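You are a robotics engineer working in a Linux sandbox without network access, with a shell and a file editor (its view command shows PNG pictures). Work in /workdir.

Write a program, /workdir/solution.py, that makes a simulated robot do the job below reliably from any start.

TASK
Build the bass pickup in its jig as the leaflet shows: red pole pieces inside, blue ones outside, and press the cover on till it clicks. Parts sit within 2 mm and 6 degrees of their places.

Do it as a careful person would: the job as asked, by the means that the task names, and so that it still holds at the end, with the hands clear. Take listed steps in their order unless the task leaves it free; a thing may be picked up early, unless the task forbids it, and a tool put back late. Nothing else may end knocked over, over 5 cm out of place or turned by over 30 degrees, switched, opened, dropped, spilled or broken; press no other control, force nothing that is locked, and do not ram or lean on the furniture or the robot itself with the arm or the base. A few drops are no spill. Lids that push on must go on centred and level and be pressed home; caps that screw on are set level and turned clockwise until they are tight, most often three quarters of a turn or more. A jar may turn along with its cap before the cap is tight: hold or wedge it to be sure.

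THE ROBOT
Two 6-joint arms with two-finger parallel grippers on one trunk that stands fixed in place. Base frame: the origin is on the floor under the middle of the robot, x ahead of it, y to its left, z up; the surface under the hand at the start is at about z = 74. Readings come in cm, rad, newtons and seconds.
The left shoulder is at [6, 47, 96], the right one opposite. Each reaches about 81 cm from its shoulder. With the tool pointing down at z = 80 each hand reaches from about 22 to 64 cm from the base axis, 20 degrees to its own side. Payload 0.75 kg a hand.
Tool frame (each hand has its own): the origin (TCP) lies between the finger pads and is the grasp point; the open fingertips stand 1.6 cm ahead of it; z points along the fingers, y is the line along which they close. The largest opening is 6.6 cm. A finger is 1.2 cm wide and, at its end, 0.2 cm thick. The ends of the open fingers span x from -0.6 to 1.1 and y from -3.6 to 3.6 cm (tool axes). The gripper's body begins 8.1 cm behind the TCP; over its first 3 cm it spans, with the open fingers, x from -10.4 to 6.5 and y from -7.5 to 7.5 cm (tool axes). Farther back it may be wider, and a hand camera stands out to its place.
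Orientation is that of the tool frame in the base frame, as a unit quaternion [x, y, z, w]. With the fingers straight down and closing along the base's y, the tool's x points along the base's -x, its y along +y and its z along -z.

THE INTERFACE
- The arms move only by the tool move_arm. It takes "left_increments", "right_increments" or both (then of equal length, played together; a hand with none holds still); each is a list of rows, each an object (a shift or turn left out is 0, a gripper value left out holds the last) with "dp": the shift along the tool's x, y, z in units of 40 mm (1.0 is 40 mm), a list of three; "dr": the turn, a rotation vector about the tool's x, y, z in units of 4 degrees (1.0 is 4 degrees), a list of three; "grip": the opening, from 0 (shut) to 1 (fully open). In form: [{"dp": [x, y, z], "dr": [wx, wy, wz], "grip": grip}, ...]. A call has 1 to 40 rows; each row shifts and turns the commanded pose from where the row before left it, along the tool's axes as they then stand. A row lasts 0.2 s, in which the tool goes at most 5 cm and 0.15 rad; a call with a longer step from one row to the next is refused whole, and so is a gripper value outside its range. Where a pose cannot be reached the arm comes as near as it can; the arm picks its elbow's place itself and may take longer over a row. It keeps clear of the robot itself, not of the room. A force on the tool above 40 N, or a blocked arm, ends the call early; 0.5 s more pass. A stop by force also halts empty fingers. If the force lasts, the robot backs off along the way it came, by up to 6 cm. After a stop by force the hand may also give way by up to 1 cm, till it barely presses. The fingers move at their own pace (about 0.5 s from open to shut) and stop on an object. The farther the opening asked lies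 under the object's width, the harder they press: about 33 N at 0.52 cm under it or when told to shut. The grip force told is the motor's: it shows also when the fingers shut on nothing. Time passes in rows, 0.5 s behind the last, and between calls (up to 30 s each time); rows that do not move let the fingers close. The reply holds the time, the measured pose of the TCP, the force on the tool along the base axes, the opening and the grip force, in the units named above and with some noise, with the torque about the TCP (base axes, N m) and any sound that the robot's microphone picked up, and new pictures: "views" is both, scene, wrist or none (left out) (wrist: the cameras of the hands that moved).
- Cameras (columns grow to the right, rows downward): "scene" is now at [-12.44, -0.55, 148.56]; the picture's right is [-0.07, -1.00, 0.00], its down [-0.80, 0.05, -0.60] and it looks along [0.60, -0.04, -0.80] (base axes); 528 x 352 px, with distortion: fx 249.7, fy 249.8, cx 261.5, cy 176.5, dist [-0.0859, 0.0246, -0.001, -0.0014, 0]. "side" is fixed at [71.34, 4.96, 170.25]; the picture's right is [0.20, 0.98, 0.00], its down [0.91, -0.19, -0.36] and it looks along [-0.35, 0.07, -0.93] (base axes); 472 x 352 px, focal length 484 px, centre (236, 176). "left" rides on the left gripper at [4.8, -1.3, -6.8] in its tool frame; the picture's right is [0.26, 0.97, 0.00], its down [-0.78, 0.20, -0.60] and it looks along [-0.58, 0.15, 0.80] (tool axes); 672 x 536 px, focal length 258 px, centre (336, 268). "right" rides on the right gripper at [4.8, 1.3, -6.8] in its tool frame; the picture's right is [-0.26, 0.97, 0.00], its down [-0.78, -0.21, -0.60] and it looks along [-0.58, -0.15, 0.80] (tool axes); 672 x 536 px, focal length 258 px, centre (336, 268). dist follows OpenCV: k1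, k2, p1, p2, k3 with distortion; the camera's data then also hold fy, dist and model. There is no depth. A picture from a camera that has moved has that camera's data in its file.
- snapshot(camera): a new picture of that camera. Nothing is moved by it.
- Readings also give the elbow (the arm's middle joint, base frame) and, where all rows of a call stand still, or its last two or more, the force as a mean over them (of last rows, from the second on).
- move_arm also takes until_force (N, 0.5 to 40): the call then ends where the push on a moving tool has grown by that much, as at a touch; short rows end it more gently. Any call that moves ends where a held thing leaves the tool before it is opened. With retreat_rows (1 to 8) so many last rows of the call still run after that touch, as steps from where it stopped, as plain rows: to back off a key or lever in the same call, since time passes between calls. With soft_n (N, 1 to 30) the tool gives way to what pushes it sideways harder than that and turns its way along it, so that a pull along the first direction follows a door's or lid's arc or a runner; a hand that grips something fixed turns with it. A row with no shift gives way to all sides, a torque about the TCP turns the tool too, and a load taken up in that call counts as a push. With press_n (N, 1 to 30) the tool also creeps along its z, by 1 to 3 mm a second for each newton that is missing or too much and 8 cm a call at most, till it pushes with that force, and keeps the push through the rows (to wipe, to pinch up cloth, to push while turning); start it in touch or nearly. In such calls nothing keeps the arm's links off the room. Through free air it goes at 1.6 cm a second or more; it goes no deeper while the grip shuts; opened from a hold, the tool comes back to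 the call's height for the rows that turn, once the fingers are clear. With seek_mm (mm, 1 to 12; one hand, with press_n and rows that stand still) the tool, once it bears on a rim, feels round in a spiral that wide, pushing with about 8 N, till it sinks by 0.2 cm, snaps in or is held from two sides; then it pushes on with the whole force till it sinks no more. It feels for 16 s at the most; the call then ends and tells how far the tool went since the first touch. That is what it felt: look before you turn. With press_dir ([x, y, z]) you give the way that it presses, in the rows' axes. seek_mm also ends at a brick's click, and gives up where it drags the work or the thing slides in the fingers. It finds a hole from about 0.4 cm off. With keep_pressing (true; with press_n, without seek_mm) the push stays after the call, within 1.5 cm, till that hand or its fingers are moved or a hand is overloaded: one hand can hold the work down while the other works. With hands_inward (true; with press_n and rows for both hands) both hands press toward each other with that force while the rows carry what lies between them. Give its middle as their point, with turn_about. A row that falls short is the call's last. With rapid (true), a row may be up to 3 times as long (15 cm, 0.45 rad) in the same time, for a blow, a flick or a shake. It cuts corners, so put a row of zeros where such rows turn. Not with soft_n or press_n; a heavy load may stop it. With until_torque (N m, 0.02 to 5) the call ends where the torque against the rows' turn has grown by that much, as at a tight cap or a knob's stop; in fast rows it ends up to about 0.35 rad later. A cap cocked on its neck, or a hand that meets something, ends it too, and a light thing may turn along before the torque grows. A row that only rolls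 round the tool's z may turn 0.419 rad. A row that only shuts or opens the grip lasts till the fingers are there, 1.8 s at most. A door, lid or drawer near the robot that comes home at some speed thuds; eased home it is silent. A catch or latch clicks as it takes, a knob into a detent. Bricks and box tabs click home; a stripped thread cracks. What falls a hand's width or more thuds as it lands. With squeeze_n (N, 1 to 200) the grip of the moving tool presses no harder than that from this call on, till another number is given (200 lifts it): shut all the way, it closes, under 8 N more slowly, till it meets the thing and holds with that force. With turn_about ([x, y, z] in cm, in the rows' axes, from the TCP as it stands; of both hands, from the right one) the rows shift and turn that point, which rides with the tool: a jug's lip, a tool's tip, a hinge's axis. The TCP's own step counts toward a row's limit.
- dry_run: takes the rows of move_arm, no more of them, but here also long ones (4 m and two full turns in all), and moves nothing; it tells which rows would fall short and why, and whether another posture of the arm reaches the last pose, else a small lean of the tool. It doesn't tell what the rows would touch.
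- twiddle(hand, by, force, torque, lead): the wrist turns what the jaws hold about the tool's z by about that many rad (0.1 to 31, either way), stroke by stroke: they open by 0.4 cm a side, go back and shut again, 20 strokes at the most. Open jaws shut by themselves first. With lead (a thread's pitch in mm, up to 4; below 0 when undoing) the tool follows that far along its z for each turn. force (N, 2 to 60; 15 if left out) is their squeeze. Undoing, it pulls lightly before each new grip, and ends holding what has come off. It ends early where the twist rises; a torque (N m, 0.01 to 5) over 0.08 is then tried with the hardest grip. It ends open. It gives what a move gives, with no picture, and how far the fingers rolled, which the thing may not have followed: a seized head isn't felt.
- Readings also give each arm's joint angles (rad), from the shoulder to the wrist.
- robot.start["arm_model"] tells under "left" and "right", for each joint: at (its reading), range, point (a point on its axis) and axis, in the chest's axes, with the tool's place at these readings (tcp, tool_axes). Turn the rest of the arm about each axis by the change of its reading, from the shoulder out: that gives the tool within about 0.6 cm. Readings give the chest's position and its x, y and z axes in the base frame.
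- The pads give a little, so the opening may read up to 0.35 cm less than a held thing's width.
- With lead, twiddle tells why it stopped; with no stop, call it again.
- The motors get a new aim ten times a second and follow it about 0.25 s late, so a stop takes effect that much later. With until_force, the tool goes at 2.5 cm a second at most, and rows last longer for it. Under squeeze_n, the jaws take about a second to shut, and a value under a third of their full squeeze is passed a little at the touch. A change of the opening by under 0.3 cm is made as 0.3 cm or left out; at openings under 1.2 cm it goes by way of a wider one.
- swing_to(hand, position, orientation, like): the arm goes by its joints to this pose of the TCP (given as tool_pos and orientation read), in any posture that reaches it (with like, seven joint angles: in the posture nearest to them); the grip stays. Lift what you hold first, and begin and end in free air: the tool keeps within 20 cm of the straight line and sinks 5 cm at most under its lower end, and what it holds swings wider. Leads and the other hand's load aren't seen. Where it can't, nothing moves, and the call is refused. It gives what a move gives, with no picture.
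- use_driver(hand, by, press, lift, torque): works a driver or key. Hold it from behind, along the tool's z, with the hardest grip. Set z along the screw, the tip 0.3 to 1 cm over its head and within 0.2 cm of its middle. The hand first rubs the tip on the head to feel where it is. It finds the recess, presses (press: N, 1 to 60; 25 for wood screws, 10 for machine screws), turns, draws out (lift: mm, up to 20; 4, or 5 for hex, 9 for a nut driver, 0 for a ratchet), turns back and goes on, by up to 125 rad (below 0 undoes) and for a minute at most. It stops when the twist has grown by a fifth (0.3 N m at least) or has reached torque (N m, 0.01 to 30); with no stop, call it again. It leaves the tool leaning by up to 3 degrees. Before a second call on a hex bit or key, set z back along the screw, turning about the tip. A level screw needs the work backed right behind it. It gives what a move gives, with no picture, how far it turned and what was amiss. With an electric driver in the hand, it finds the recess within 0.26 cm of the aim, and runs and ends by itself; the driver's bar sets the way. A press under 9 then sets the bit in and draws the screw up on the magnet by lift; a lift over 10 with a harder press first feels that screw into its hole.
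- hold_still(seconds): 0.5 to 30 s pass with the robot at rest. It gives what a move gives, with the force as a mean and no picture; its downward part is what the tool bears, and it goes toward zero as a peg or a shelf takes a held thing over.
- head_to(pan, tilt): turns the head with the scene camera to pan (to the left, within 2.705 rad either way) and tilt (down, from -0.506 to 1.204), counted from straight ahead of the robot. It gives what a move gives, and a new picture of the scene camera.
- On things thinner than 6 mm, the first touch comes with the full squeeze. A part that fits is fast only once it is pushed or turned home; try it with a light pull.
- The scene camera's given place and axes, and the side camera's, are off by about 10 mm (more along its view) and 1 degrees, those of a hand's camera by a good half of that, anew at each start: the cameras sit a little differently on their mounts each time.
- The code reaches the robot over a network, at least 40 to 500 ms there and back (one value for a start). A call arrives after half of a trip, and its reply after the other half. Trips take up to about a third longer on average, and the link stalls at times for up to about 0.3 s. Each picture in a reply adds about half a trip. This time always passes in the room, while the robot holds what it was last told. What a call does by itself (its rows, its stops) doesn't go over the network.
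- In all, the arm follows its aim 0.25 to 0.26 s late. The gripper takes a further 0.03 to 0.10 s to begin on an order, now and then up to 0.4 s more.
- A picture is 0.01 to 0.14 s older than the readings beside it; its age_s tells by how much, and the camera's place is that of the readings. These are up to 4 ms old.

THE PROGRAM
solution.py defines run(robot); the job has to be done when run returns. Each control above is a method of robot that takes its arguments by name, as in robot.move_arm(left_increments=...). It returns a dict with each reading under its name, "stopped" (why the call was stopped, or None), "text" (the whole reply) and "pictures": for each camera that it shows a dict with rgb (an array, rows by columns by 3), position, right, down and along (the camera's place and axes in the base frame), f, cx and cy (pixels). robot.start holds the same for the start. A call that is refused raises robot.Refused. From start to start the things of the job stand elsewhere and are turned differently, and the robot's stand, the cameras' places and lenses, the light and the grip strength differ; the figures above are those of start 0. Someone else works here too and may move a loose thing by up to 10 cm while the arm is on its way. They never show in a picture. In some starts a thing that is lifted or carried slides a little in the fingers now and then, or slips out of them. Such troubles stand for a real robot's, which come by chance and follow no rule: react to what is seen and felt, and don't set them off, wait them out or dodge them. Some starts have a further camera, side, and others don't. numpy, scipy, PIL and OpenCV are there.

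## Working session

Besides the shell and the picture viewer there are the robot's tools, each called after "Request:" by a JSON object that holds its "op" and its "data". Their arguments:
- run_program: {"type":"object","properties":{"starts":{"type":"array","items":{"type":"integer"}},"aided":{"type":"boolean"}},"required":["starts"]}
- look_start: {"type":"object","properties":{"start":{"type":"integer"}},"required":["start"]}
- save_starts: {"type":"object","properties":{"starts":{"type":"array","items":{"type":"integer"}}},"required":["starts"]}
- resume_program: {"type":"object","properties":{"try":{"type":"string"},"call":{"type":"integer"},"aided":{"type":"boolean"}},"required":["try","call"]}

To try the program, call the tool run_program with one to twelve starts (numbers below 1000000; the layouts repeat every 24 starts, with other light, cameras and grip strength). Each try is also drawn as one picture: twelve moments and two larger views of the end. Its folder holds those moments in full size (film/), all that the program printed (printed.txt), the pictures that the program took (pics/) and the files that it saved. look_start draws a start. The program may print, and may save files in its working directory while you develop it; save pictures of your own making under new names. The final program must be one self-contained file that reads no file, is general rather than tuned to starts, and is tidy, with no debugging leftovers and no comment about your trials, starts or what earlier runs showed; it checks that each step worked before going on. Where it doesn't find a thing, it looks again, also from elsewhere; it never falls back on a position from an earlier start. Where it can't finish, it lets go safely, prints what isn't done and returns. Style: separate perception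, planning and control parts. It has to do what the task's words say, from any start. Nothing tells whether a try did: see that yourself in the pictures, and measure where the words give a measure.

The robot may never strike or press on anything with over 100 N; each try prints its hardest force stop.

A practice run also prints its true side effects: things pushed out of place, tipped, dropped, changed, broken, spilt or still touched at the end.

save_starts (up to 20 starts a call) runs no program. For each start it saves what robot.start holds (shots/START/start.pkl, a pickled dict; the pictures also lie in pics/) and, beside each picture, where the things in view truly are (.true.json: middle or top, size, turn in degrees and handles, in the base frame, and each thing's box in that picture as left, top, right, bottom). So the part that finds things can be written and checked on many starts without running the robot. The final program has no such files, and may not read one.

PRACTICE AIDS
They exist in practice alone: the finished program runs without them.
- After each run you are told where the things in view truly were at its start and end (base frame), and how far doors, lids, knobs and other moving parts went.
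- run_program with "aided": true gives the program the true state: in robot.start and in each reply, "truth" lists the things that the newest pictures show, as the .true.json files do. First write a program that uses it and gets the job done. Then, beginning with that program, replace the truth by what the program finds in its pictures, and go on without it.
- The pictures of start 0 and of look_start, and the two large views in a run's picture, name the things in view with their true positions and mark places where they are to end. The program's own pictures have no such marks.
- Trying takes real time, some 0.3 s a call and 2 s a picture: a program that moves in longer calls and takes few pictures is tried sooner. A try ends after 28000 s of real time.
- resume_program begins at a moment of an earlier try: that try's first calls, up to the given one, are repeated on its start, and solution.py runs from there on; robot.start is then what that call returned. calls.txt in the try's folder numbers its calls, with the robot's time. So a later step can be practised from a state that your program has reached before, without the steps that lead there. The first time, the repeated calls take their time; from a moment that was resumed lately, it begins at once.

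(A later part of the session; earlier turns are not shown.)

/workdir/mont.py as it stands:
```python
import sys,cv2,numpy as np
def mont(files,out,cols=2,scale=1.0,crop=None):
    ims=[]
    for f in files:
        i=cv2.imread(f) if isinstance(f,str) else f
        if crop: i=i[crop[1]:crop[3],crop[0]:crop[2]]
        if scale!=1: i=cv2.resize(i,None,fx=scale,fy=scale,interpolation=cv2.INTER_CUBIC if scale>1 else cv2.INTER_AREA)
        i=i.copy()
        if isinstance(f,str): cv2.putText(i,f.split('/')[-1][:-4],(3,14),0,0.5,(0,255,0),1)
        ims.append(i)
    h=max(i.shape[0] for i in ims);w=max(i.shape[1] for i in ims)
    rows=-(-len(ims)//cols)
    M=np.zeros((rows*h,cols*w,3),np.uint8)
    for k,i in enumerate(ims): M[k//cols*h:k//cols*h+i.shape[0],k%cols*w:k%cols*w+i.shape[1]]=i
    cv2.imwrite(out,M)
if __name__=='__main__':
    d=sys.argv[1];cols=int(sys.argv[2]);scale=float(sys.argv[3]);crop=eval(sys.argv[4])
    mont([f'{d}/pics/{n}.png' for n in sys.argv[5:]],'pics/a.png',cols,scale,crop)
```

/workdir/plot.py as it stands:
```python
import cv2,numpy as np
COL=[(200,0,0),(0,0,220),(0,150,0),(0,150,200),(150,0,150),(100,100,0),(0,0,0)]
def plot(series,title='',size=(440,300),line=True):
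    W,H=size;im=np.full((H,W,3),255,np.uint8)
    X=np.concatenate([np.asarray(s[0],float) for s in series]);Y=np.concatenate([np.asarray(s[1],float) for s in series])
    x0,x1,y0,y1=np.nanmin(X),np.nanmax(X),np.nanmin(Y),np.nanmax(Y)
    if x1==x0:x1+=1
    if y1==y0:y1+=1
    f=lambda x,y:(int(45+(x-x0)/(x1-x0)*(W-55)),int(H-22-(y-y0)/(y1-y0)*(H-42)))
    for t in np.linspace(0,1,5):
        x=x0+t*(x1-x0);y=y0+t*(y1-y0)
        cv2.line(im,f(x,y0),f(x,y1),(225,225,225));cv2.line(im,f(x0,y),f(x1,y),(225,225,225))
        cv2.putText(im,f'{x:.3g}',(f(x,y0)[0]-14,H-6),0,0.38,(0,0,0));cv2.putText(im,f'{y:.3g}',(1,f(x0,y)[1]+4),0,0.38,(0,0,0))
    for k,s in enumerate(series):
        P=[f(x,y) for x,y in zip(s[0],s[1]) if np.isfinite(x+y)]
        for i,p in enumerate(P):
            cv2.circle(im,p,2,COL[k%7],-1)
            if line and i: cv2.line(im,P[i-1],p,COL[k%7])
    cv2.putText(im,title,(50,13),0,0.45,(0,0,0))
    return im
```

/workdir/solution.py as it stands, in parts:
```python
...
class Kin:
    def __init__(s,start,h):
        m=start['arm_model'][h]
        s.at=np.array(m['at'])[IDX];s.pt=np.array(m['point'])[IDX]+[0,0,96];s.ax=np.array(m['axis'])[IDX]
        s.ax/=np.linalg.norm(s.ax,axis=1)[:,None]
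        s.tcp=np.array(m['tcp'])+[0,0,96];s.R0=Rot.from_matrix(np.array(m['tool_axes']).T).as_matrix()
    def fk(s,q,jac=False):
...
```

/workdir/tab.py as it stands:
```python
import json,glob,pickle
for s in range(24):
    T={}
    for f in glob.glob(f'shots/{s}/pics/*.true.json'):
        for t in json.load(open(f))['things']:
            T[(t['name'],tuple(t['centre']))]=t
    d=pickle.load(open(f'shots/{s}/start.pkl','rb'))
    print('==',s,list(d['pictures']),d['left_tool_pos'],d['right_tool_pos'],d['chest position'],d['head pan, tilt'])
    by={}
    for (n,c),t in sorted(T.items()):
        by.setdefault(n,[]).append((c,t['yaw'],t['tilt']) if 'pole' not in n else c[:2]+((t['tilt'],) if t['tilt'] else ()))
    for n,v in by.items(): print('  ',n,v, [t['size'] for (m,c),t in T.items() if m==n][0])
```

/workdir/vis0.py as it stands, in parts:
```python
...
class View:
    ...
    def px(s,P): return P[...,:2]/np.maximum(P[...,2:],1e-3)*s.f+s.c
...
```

View /workdir/pics/a.png

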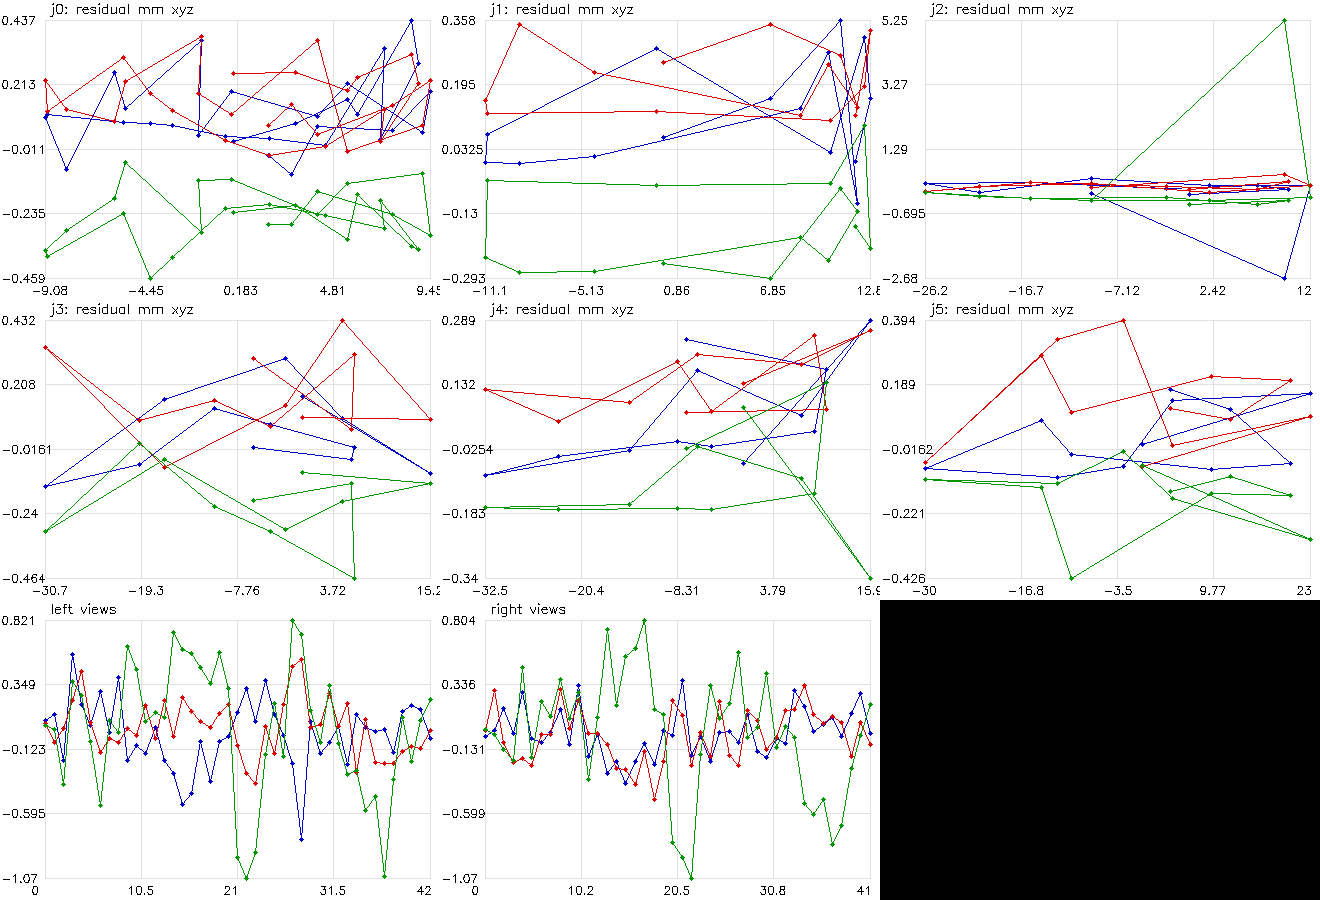

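```bash
mkdir -p /workdir/src; cd /workdir
cat > src/a_geometry.py <<'E'
import itertools
from dataclasses import dataclass, field

import cv2
import numpy as np
from scipy.optimize import least_squares
from scipy.spatial import ConvexHull
from scipy.spatial.transform import Rotation

# ======================================================================================
# Geometry (cm, rad; poses are 4 x 4 matrices)
# ======================================================================================

UP = np.array([0.0, 0.0, 1.0])
DEG = np.pi / 180
inv, norm = np.linalg.inv, np.linalg.norm


def pose(rotation=None, position=(0, 0, 0)):
    T = np.eye(4)
    if rotation is not None:
        T[:3, :3] = rotation
    T[:3, 3] = position
    return T


def shift(x=0.0, y=0.0, z=0.0):
    return pose(None, (x, y, z))


def rot_y(angle):
    c, s = np.cos(angle), np.sin(angle)
    return np.array([[c, 0, s], [0, 1, 0], [-s, 0, c]])


def rot_z(angle):
    c, s = np.cos(angle), np.sin(angle)
    return np.array([[c, -s, 0], [s, c, 0], [0, 0, 1]])


def twist(x):
    """The pose with shift x[:3] and rotation vector x[3:]."""
    return pose(cv2.Rodrigues(np.array(x[3:6], float))[0], x[:3])


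def untwist(T):
    R = T[:3, :3]
    axis = np.array([R[2, 1] - R[1, 2], R[0, 2] - R[2, 0], R[1, 0] - R[0, 1]]) / 2
    sine, cosine = norm(axis), (np.trace(R) - 1) / 2
    if cosine < -0.9:
        return np.r_[T[:3, 3], Rotation.from_matrix(R).as_rotvec()]
    return np.r_[T[:3, 3], axis * (np.arctan2(sine, cosine) / sine if sine > 1e-12 else 1.0)]


def apply(T, points):
    return np.asarray(points) @ T[:3, :3].T + T[:3, 3]


def unit(v):
    return v / np.maximum(norm(v, axis=-1, keepdims=True), 1e-9)


def wrap(angle):
    return (angle + np.pi) % (2 * np.pi) - np.pi


def yaw_of(T):
    return np.arctan2(T[1, 0], T[0, 0])


def tilt_of(T):
    return np.arccos(np.clip(T[2, 2], -1, 1))


def hand_axes(heading, lean):
    """Fingers down, closing axis level, tips swung by lean toward heading.

    With a positive lean the hand camera is underneath, with a negative one on top.
    """
    return rot_z(heading) @ rot_y(np.pi - lean)


def jacobian(function, x, step=1e-5):
    base = function(x)
    return base, np.array([(function(x + step * e) - base) / step for e in np.eye(len(x))]).T


class Chain:
    """Closed-form kinematics of one arm: waist, shoulder, elbow, roll, pitch, roll."""

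    def __init__(self, start, side):
        model = start["arm_model"][side]
        chest = pose(Rotation.from_matrix(np.transpose(start["chest axes"])).as_matrix(),
                     start["chest position"])
        points, tcp = apply(chest, model["point"]), apply(chest, model["tcp"])
        self.shoulder, elbow, wrist = points[1], points[3], points[5]
        self.upper, self.fore = norm(elbow - self.shoulder), norm(wrist - elbow)
        self.hand = norm(tcp - wrist)
        self.crank = np.arccos((elbow - self.shoulder)[2] / self.upper) - model["at"][1]
        ranges = np.array(model["range"])[[0, 1, 3, 4, 5, 6]]
        self.low, self.high = ranges[:, 0] + 0.08, ranges[:, 1] - 0.08
        axes = Rotation.from_matrix(np.transpose(model["tool_axes"])).as_matrix()
        self.at_start = chest @ pose(axes, model["tcp"])

    def joints_at(self, q):
        """Elbow, wrist centre and tool pose."""
        out = np.array([np.cos(q[0]), np.sin(q[0]), 0.0])
        a, b = q[1] + self.crank, q[1] + q[2]
        elbow = self.shoulder + self.upper * (np.sin(a) * out + np.cos(a) * UP)
        wrist = elbow + self.fore * (np.sin(b) * out + np.cos(b) * UP)
        R = rot_z(q[0]) @ rot_y(b) @ rot_z(q[3]) @ rot_y(q[4]) @ rot_z(q[5])
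        return elbow, wrist, pose(R, wrist + self.hand * R[:, 2])

    def forward(self, q):
        return self.joints_at(q)[2]

    def span(self, T):
        """Distance from the shoulder to the wrist centre."""
        return norm(T[:3, 3] - self.hand * T[:3, 2] - self.shoulder)

    def inverse(self, T):
        """Elbow-up joint angles; beyond reach, those of the stretched arm."""
        d = T[:3, 3] - self.hand * T[:3, 2] - self.shoulder
        cosine = (d @ d - self.upper ** 2 - self.fore ** 2) / (2 * self.upper * self.fore)
        bend = np.arccos(np.clip(cosine, -1, 1))
        a = np.arctan2(norm(d[:2]), d[2]) - np.arctan2(self.fore * np.sin(bend),
                                                       self.upper + self.fore * np.cos(bend))
        waist = np.arctan2(d[1], d[0])
        W = (rot_z(waist) @ rot_y(a + bend)).T @ T[:3, :3]
        return np.array([waist, a - self.crank, bend + self.crank, np.arctan2(W[1, 2], W[0, 2]),
                         np.arccos(np.clip(W[2, 2], -1, 1)), np.arctan2(W[2, 1], -W[2, 0])])

    def gravity_levers(self, q):
        """Relative gravity load on the shoulder and the elbow."""
        fore = np.sin(q[1] + q[2])
        return 0.6 * np.sin(q[1] + self.crank) + 0.4 * fore, fore

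E
cat > dev1.py <<'E'
import pickle
LOG=[]
class DevArm:
    def __init__(s,robot,h):
        s.robot=robot;s.h=h;s.K=Chain(robot.start,h);s.T=s.K.at_start.copy();s.q=s.K.inverse(s.T)
    def go(s,p,hd,lean,grip=None,views='none',still=2,tag='',**kw):
        T=pose(hand_axes(hd*DEG,lean*DEG),p);q=s.K.inverse(T)
        if s.K.span(T)>60 or abs(q[5])>3: print('skip',tag,p,hd,lean,s.K.span(T),q);return
        n=max(1,int(np.ceil(max(norm(T[:3,3]-s.T[:3,3])/3,abs(q-s.q)[:5].sum()/0.1+abs(q-s.q)[5]/0.13))))
        rows=[]
        for i in range(n):
            N=s.K.forward(s.q+(q-s.q)*(i+1)/n);d=untwist(inv(s.T)@N);s.T=N
            rows.append({'dp':(d[:3]/4).tolist(),'dr':(d[3:]/DEG/4).tolist(),**({} if grip is None else {'grip':grip})})
        rows+=[{'dp':[0,0,0]}]*still
        while len(rows)>40:
            s.robot.move_arm(**{s.h+'_increments':rows[:30]});rows=rows[30:]
        r=s.robot.move_arm(**{s.h+'_increments':rows},views=views,**kw)
        s.q=q
        if r['stopped']: print(tag,r['stopped'])
        LOG.append((tag,s.h,q,r));return r
E
cat src/a_geometry.py dev1.py > solution.py; cat >> solution.py <<'E'
def run(robot):
    L,R=DevArm(robot,'left'),DevArm(robot,'right')
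    R.go([30,-35,100],45,0)
    # fingers at several openings, above the bare table
    L.go([32,38,86],-20,-25)
    R.go([30,-38,86],20,-25)
    for g in(1,.8,.6,.45,.3,.15,0,1):
        L.go([32,38,86],-20,-25,grip=g,views='wrist',tag='finger',still=4)
        R.go([30,-38,86],20,-25,grip=g,views='wrist',tag='finger',still=4)
    # one hand seen by the other
    L.go([40,14,92],0,0);R.go([40,-10,100],90,50)
    for hd in(0,-45,-90,-135,-180,90):
        if hd==90:L.go([40,14,92],0,0)
        L.go([40,14,92],hd,0);LOG.append(('other','right',R.q,robot.snapshot(camera='right')))
    L.go([40,22,92],-45,0)
    for name,(x,y) in dict(cream=(44.7,-16.5),cover=(40,-31),black=(61.7,-23.7)).items():
        R.go([x-3,y-2,90],35,10)
        for hd,ln,z in((30,15,80),(30,40,80),(100,20,80),(160,-25,80),(160,-25,84),(-30,20,80),(-100,-30,79.5)):
            if hd==-30: R.go([x-3,y-2,86],35,10)
            R.go([x-(2 if name=='black' else 0),y-1,z],hd,ln,views='wrist',tag=name)
        R.go([x-3,y-2,90],35,10)
    R.go([30,-35,100],45,0)
    for name,(x,y) in dict(blue=(43.5,20),red=(36.4,21.7),rack=(52,16)).items():
        L.go([x-3,y+2,90],-35,10)
        for hd,ln,z in((-35,10,80),(-35,40,80),(-100,20,80),(-160,-25,80),(30,20,80),(100,-30,80)):
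            if hd==30: L.go([x-3,y+2,86],-35,10)
            L.go([x,y,z+(3 if name=='rack' else 0)],hd,ln,views='wrist',tag=name)
        L.go([x-3,y+2,90],-35,10)
    for p,hd,ln in(([45,12,98],0,25),([40,25,98],-30,20),([45,5,100],-10,30),([45,30,105],-20,0),([55,35,100],-40,0)):
        L.go(p,hd,ln,views='wrist',tag='leaflet')
    L.go([25,40,100],-30,0)
    LOG.append(('scene','scene',None,robot.head_to(pan=0,tilt=0.85)))
    pickle.dump(LOG,open('log.pkl','wb'))
E
python3 - <<'E'
exec(open('/workdir/src/a_geometry.py').read())
import pickle
st=pickle.load(open('/workdir/shots/3/start.pkl','rb'))
for h in('left','right'):
    K=Chain(st,h);q=K.inverse(K.at_start);print(q.round(4),st['arm_model'][h]['at'],K.upper,K.fore,K.hand,K.crank,abs(K.forward(q)-K.at_start).max())
E
```

```text
[-7.4090e-01  2.5350e-01  1.4430e+00  1.1000e-03  1.4615e+00 -7.3780e-01] [0.74072, 0.25342, 0.0, 1.44304, -0.00052, 1.46206, 0.73688] 30.58920561243786 29.99309253811618 19.9826474722445 0.1961259474697028 3.552713678800501e-15
[ 0.9079  0.2825  1.3308 -0.0017  1.5428  0.9047] [0.90792, 0.28274, 0.0, 1.33029, -0.00105, 1.54357, 0.90373] 30.585967370675075 30.00653762099186 19.972205686903987 0.19581347789606945 7.105427357601002e-15
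```

Request:
{"op": "run_program", "data": {"starts": [3]}}

```text
start 3: the program ran to its end; ended at 474 s after 107 calls; force stops 0; side effects: none; picture: runs/006_start3/film.png
truly, at the start (base frame, cm): cream coil middle [44.7, -16.5, 74.6], turned -69.0 degrees; black coil middle [61.7, -23.7, 74.6], turned 93.0 degrees; tall red pole piece middle [36.4, 21.7, 75.0], turned -14.0 degrees; tall red pole piece middle [58.3, 6.0, 75.0], turned 82.0 degrees; tall red pole piece middle [44.3, 5.3, 75.0], turned -106.0 degrees; tall red pole piece middle [37.0, -7.7, 75.0], turned 54.0 degrees; short blue pole piece middle [44.1, 21.8, 74.9], turned 113.0 degrees; short blue pole piece middle [42.9, 17.9, 74.9], turned 32.0 degrees; short blue pole piece middle [60.0, 16.0, 74.9], turned -95.0 degrees; short blue pole piece middle [49.2, 29.8, 74.9], turned -15.0 degrees; pickup cover middle [40.0, -31.0, 74.9], turned -114.0 degrees; pickup baseplate middle [52.0, 0.0, 76.0], turned -90.0 degrees; pickup leaflet middle [76.9, 6.2, 87.3], turned -99.0 degrees
truly, at the end (base frame, cm): cream coil middle [44.7, -16.5, 74.6], turned -69.0 degrees; black coil middle [61.7, -23.7, 74.6], turned 93.0 degrees; tall red pole piece middle [36.4, 21.7, 75.0], turned -14.0 degrees; tall red pole piece middle [58.3, 6.0, 75.0], turned 82.0 degrees; tall red pole piece middle [44.3, 5.3, 75.0], turned -106.0 degrees; tall red pole piece middle [37.0, -7.7, 75.0], turned 54.0 degrees; short blue pole piece middle [44.1, 21.8, 74.9], turned 113.0 degrees; short blue pole piece middle [42.9, 17.9, 74.9], turned 32.0 degrees; short blue pole piece middle [60.0, 16.0, 74.9], turned -95.0 degrees; short blue pole piece middle [49.2, 29.8, 74.9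], turned -15.0 degrees; pickup cover middle [41.9, -35.9, 74.9], turned -115.0 degrees; red scrap tray middle [46.0, -61.8, 75.4], turned -90.0 degrees
skip blue [43.5, 20, 80] -35 40 33.392741784513625 [-0.62939635  0.42323099  2.1702704   3.06202759  0.15042467 -3.07711868]
```

```bash
cd /workdir; cat > devload.py <<'E'
import pickle,sys
exec(open('/workdir/src/a_geometry.py').read())
np.set_printoptions(precision=2,suppress=True,linewidth=200,floatmode='fixed',sign=' ')
from mont import mont
def bgr(p): return np.ascontiguousarray(p['rgb'][...,::-1])
def gam(i,g=0.55): return (255*(i/255.)**g).astype(np.uint8)
E
cat > an.py <<'E'
from devload import *
L=pickle.load(open('runs/006_start3/log.pkl','rb'))
O=[gam(bgr(e[3]['pictures']['right'])[0:300,190:500]) for e in L if e[0]=='other']
mont(O,'pics/a.png',3,1.5)
F=[e for e in L if e[0]=='finger' and e[1]=='left']
print([e[3]['left_gripper_width'] for e in F])
mont([gam(bgr(F[k][3]['pictures']['left'])[150:],0.45) for k in(0,2,4,5)],'pics/b.png',2,1.0)
E
python3 an.py
```

```text
[6.59, 5.31, 4.0, 3.01, 1.98, 0.99, 0.0, 6.56]
```

View /workdir/pics/a.png

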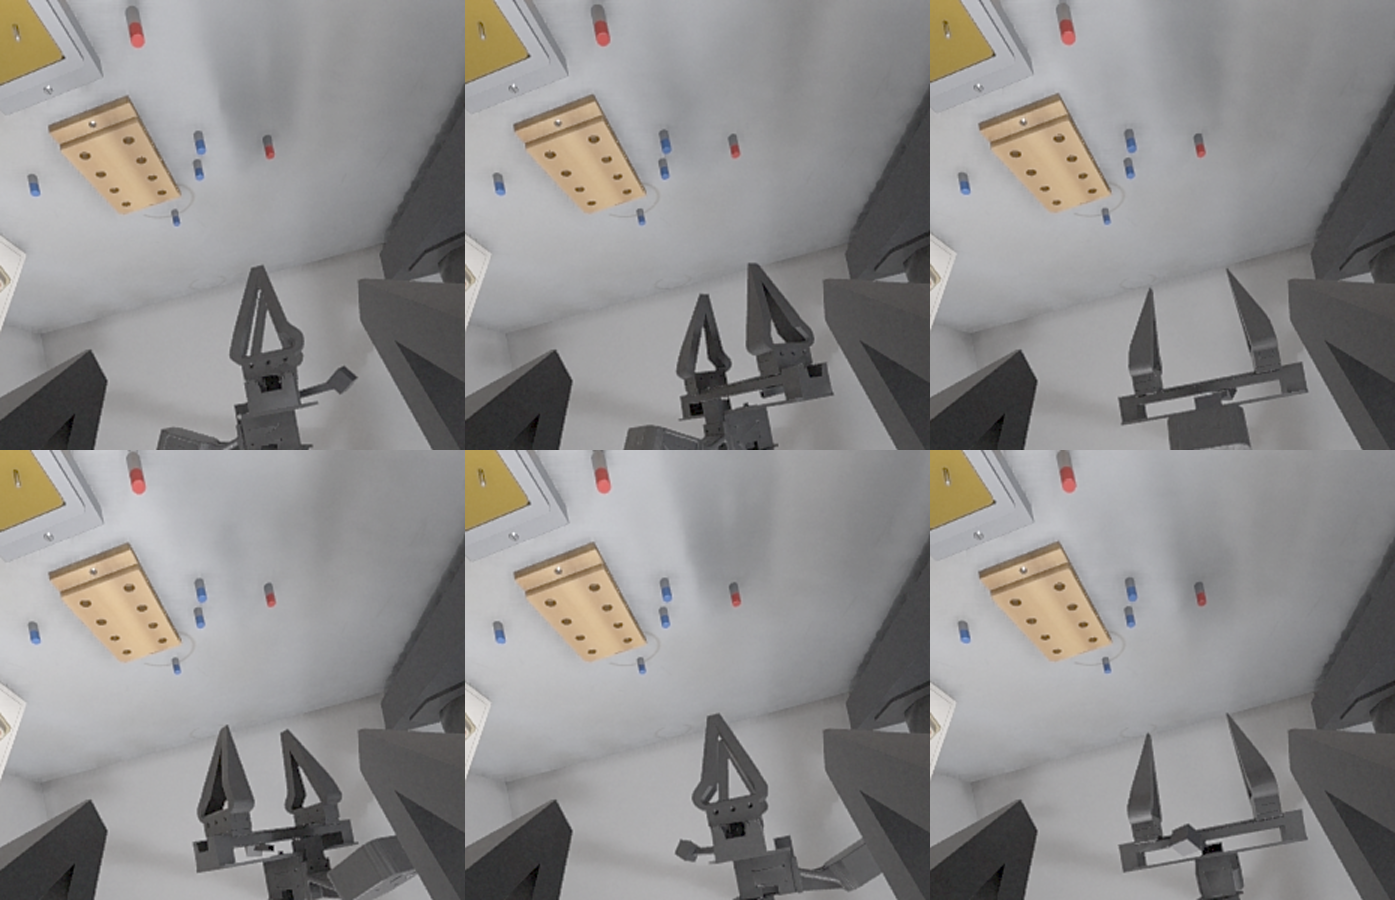

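View /workdir/pics/b.png

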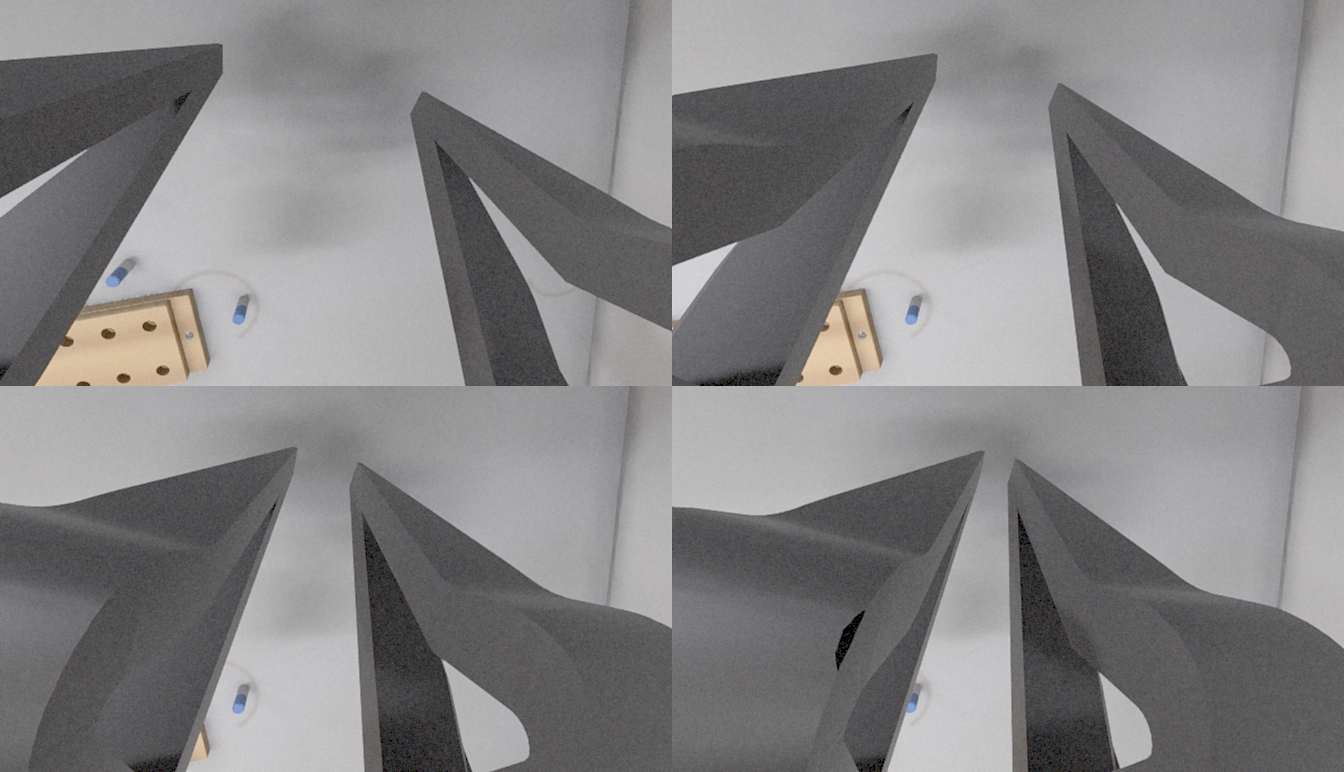

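```bash
cd /workdir; cat > an.py <<'E'
from devload import *
import vis0
st=pickle.load(open('shots/3/start.pkl','rb'))
O=pickle.load(open('pnp3.pkl','rb'))
TJ=pose(None,[52,0,75.7]);CAL={}
for h in('left','right'):
    K=Chain(st,h);M0=inv(K.at_start)@vis0.View(st['pictures'][h]).T
    D=[o for o in O if o[1]==h and o[6]['frac']>0.6 and o[0]=='view']
    Qs=[K.inverse(o[4]@inv(M0)) for o in D]
    W=[np.linalg.cholesky(inv(o[6]['cov']+np.diag([.03**2]*3+[.002**2]*3))).T for o in D]
    sd=np.r_[[.03]*6,[.5]*3,[.01]*3]
    def err(x,k): return untwist(inv(D[k][5])@inv(K.forward(Qs[k]+x[:6])@M0@twist(x[6:]))@TJ)
    s=least_squares(lambda x:np.concatenate([W[k]@err(x,k) for k in range(len(D))]+[x/sd]),np.zeros(12),loss='soft_l1',x_scale=sd)
    x=s.x;CAL[h]=(M0,x[:6],M0@twist(x[6:]));print(h,s.cost,x[:6]/DEG,CAL[h][2][:3,3])
pickle.dump(CAL,open('cal3.pkl','wb'))
E
python3 an.py
cat >> devload.py <<'E'
import vis0
def view3(h,pic,_c={}):
    if not _c: _c['st']=pickle.load(open('shots/3/start.pkl','rb'));_c['cal']=pickle.load(open('cal3.pkl','rb'))
    K=Chain(_c['st'],h);M0,dq,M=_c['cal'][h];v=vis0.View(pic)
    v.tool=K.forward(K.inverse(v.T@inv(M0))+dq);v.T=v.tool@M;v.M=M;return v
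def rect(v,T,xr,yr,ppc):
    X,Y=np.meshgrid(np.arange(xr[0]*ppc,xr[1]*ppc)/ppc,np.arange(yr[0]*ppc,yr[1]*ppc)/ppc)
    uv=v.px(apply(inv(v.T)@T,np.stack([X,Y,0*X],-1))).astype(np.float32)
    return np.ascontiguousarray(np.clip(cv2.remap(v.rgb,uv[...,0],uv[...,1],cv2.INTER_CUBIC),0,255).astype(np.uint8)[...,::-1])
def grid(im,xr,yr,ppc,step=1,col=(0,255,0)):
    o=im.copy()
    for x in np.arange(np.ceil(xr[0]),xr[1],step): cv2.line(o,(int((x-xr[0])*ppc),0),(int((x-xr[0])*ppc),9999),col if x else (0,0,255));cv2.putText(o,'%g'%x,(int((x-xr[0])*ppc)+2,12),0,.4,col)
    for y in np.arange(np.ceil(yr[0]),yr[1],step): cv2.line(o,(0,int((y-yr[0])*ppc)),(9999,int((y-yr[0])*ppc)),col if y else (0,0,255));cv2.putText(o,'%g'%y,(2,int((y-yr[0])*ppc)-2),0,.4,col)
    return cv2.addWeighted(im,.55,o,.45,0)
E
cat > an.py <<'E'
from devload import *
L=pickle.load(open('runs/006_start3/log.pkl','rb'))
st=pickle.load(open('shots/3/start.pkl','rb'));CAL=pickle.load(open('cal3.pkl','rb'));K=Chain(st,'left')
O=[e for e in L if e[0]=='other'];ims=[]
for k,plane in((0,'xz'),(2,'yz')):
    r=O[k][3];v=view3('right',r['pictures']['right'])
    T=pose(Rotation.from_quat(r['left_orientation']).as_matrix(),r['left_tool_pos']);T=K.forward(K.inverse(T)+CAL['left'][1])
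    P=np.array([[1,0,0],[0,0,1],[0,-1,0]]).T if plane=='xz' else np.array([[0,1,0],[0,0,1],[1,0,0]]).T
    ims.append(grid(gam(rect(v,T@pose(P),(-14,10),(-26,4),28)),(-14,10),(-26,4),28,2))
mont(ims,'pics/a.png',2)
# fingertip corners by triangulation
for h in('left','right'):
    F=[e for e in L if e[0]=='finger' and e[1]==h]
    for e in F[:1]:
        v=view3(h,e[3]['pictures'][h]);print(h,v.M[:3,3])
        g=v.rgb.mean(2);m=(cv2.GaussianBlur(g,(0,0),.7)<65).astype(np.uint8)
        for c in cv2.findContours(m,cv2.RETR_EXTERNAL,cv2.CHAIN_APPROX_NONE)[0]:
            if cv2.contourArea(c)<5000:continue
            A=cv2.approxPolyDP(c,1.5,True)[:,0];sg=np.sign(A[:,0].mean()-336)
            d=np.c_[(A-v.c)/v.f,np.ones(len(A))]@v.M[:3,:3].T
            P=v.M[:3,3]+d*((sg*3.3-v.M[1,3])/d[:,1])[:,None]
            print([(tuple(a.tolist()),p[[0,2]].round(2).tolist()) for a,p in zip(A,P) if abs(a[0]-336)<300][:9])
E
python3 an.py
```

```text
left 102.26124039553 [ 0.36  0.42 -0.87 -0.33  1.27 -0.00] [ 4.44 -0.72 -6.09]
right 111.13789749983269 [-0.67 -1.14  1.56  2.46 -1.32 -0.99] [ 4.71  1.05 -6.89]Traceback (most recent call last):
  File "/workdir/an.py", line 7, in <module>
    T=pose(Rotation.from_quat(r['left_orientation']).as_matrix(),r['left_tool_pos']);T=K.forward(K.inverse(T)+CAL['left'][1])
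                              ~^^^^^^^^^^^^^^^^^^^^
KeyError: 'left_orientation'
```

View /workdir/pics/a.png

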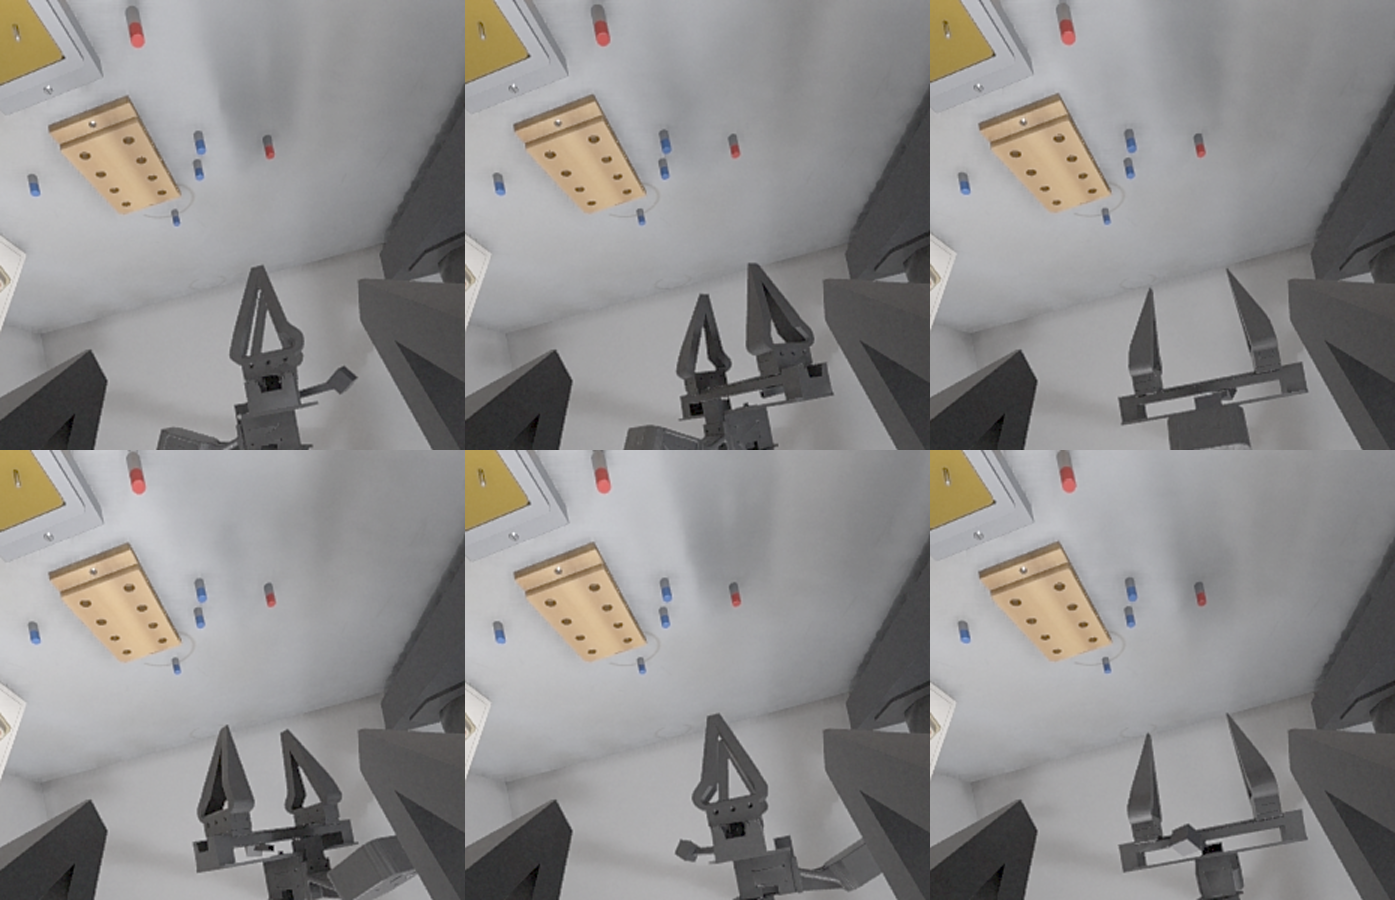

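```bash
cd /workdir; sed -i "s/r=O\[k\]\[3\];v=view3('right',r\['pictures'\]\['right'\])/v=view3('right',O[k][3]['pictures']['right']);r=L[[i for i,e in enumerate(L) if e is O[k]][0]-1][3]/" an.py; python3 an.py && echo ok
```

```text
left [ 4.44 -0.72 -6.09]
[((222, 194), [0.77, 1.67]), ((210, 193), [1.16, 0.73]), ((84, 299), [1.32, -3.57]), ((87, 300), [1.27, -3.54]), ((60, 494), [-1.24, -5.0]), ((64, 496), [-1.39, -4.99]), ((72, 494), [-1.59, -4.93]), ((72, 489), [-1.49, -4.89]), ((65, 484), [-1.2, -4.9])]
[((259, 173), [-0.16, 6.94]), ((259, 186), [-0.93, 7.23]), ((253, 185), [-0.39, 5.83]), ((252, 193), [-0.75, 5.75]), ((254, 195), [-1.03, 6.22]), ((249, 195), [-0.63, 5.19]), ((247, 198), [-0.64, 4.86]), ((251, 201), [-1.12, 5.67]), ((254, 198), [-1.21, 6.27])]
[((40, 11), [4.76, -11.0]), ((46, 9), [4.73, -11.1]), ((47, 6), [4.69, -11.14]), ((49, 8), [4.71, -11.16]), ((53, 7), [4.68, -11.23]), ((54, 10), [4.71, -11.24]), ((62, 7), [4.66, -11.39]), ((67, 9), [4.67, -11.48]), ((68, 12), [4.7, -11.48])]
right [ 4.71  1.05 -6.89]
[((376, 304), [54.1, -54.88]), ((349, 342), [15.96, -15.44]), ((350, 358), [16.04, -14.52]), ((432, 403), [-19.63, 3.93]), ((438, 403), [-15.27, 1.95]), ((469, 367), [-3.84, -2.1]), ((467, 359), [-3.66, -1.92]), ((458, 348), [-4.15, -1.16]), ((394, 311), [-55.83, 47.74])]
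[((250, 233), [0.87, 1.58]), ((82, 325), [2.79, -4.4]), ((41, 338), [3.03, -4.81]), ((47, 341), [2.95, -4.8]), ((38, 345), [2.99, -4.89]), ((175, 535), [-0.83, -6.13]), ((180, 522), [-0.84, -5.96]), ((191, 520), [-1.13, -5.89]), ((203, 510), [-1.4, -5.71])]
[((429, 186), [0.91, 1.8]), ((430, 214), [-0.18, 1.83]), ((538, 406), [-0.73, -4.72]), ((538, 411), [-0.84, -4.76]), ((523, 414), [-1.56, -4.51]), ((520, 417), [-1.8, -4.47]), ((524, 421), [-1.7, -4.58]), ((542, 418), [-0.85, -4.87]), ((547, 421), [-0.73, -4.96])]
[((89, 0), [3.53, -10.53]), ((99, 7), [3.57, -10.63]), ((119, 11), [3.56, -10.95]), ((140, 10), [3.48, -11.43]), ((158, 15), [3.48, -11.85]), ((183, 16), [3.38, -12.7]), ((185, 19), [3.41, -12.73]), ((191, 17), [3.35, -13.03]), ((231, 19), [3.07, -15.56])]
ok
```

View /workdir/pics/a.png

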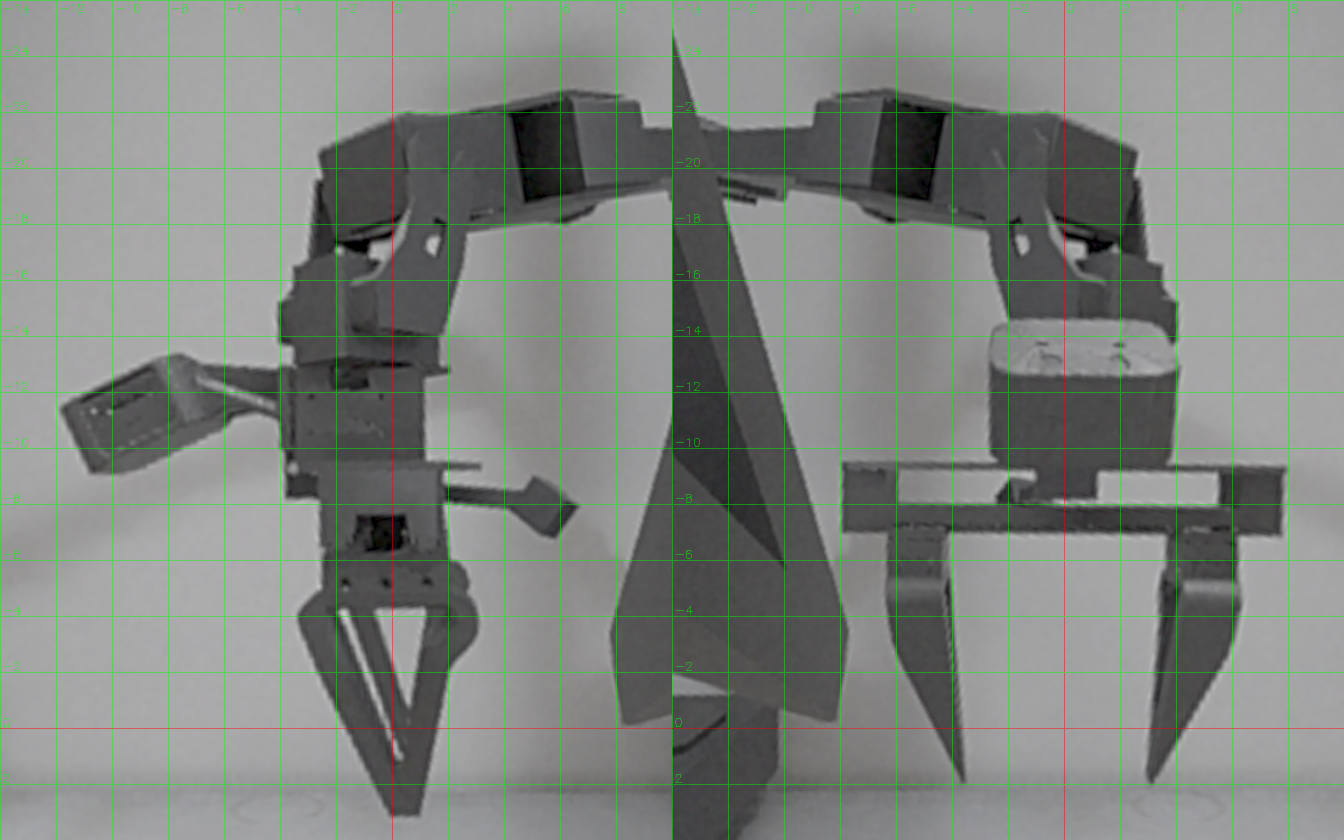

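```bash
cd /workdir
cat > an.py <<'E'
from devload import *
L=pickle.load(open('runs/006_start3/log.pkl','rb'))
ims=[]
for tag,c,yaw,z,ks,yr in(('cream',(44.7,-16.5),-69,75.3,(0,3),1.9),('black',(61.7,-23.7),93,75.3,(0,3),1.9),('cover',(40,-31),-114,75.75,(0,3),3)):
    E=[e for e in L if e[0]==tag]
    for k in ks:
        v=view3('right',E[k][3]['pictures']['right']);T=pose(rot_z(yaw*DEG),[*c,z])
        print(tag,k,apply(inv(T),v.T[:3,3]))
        ims.append(grid(gam(rect(v,T,(-5,5),(-yr,yr),65),.7),(-5,5),(-yr,yr),65))
cv2.imwrite('pics/a.png',np.vstack([np.hstack(ims[i:i+2]) for i in(0,2,4)]))
E
python3 an.py
```

```text
cream 0 [ 0.83 -6.90 10.91]
cream 3 [ 3.27 -0.51 12.29]
black 0 [-3.01  8.11 10.86]
black 3 [-3.06  1.63 11.51]
cover 0 [ 5.56 -4.36 10.24]
cover 3 [  2.71   1.58  12.00]
```

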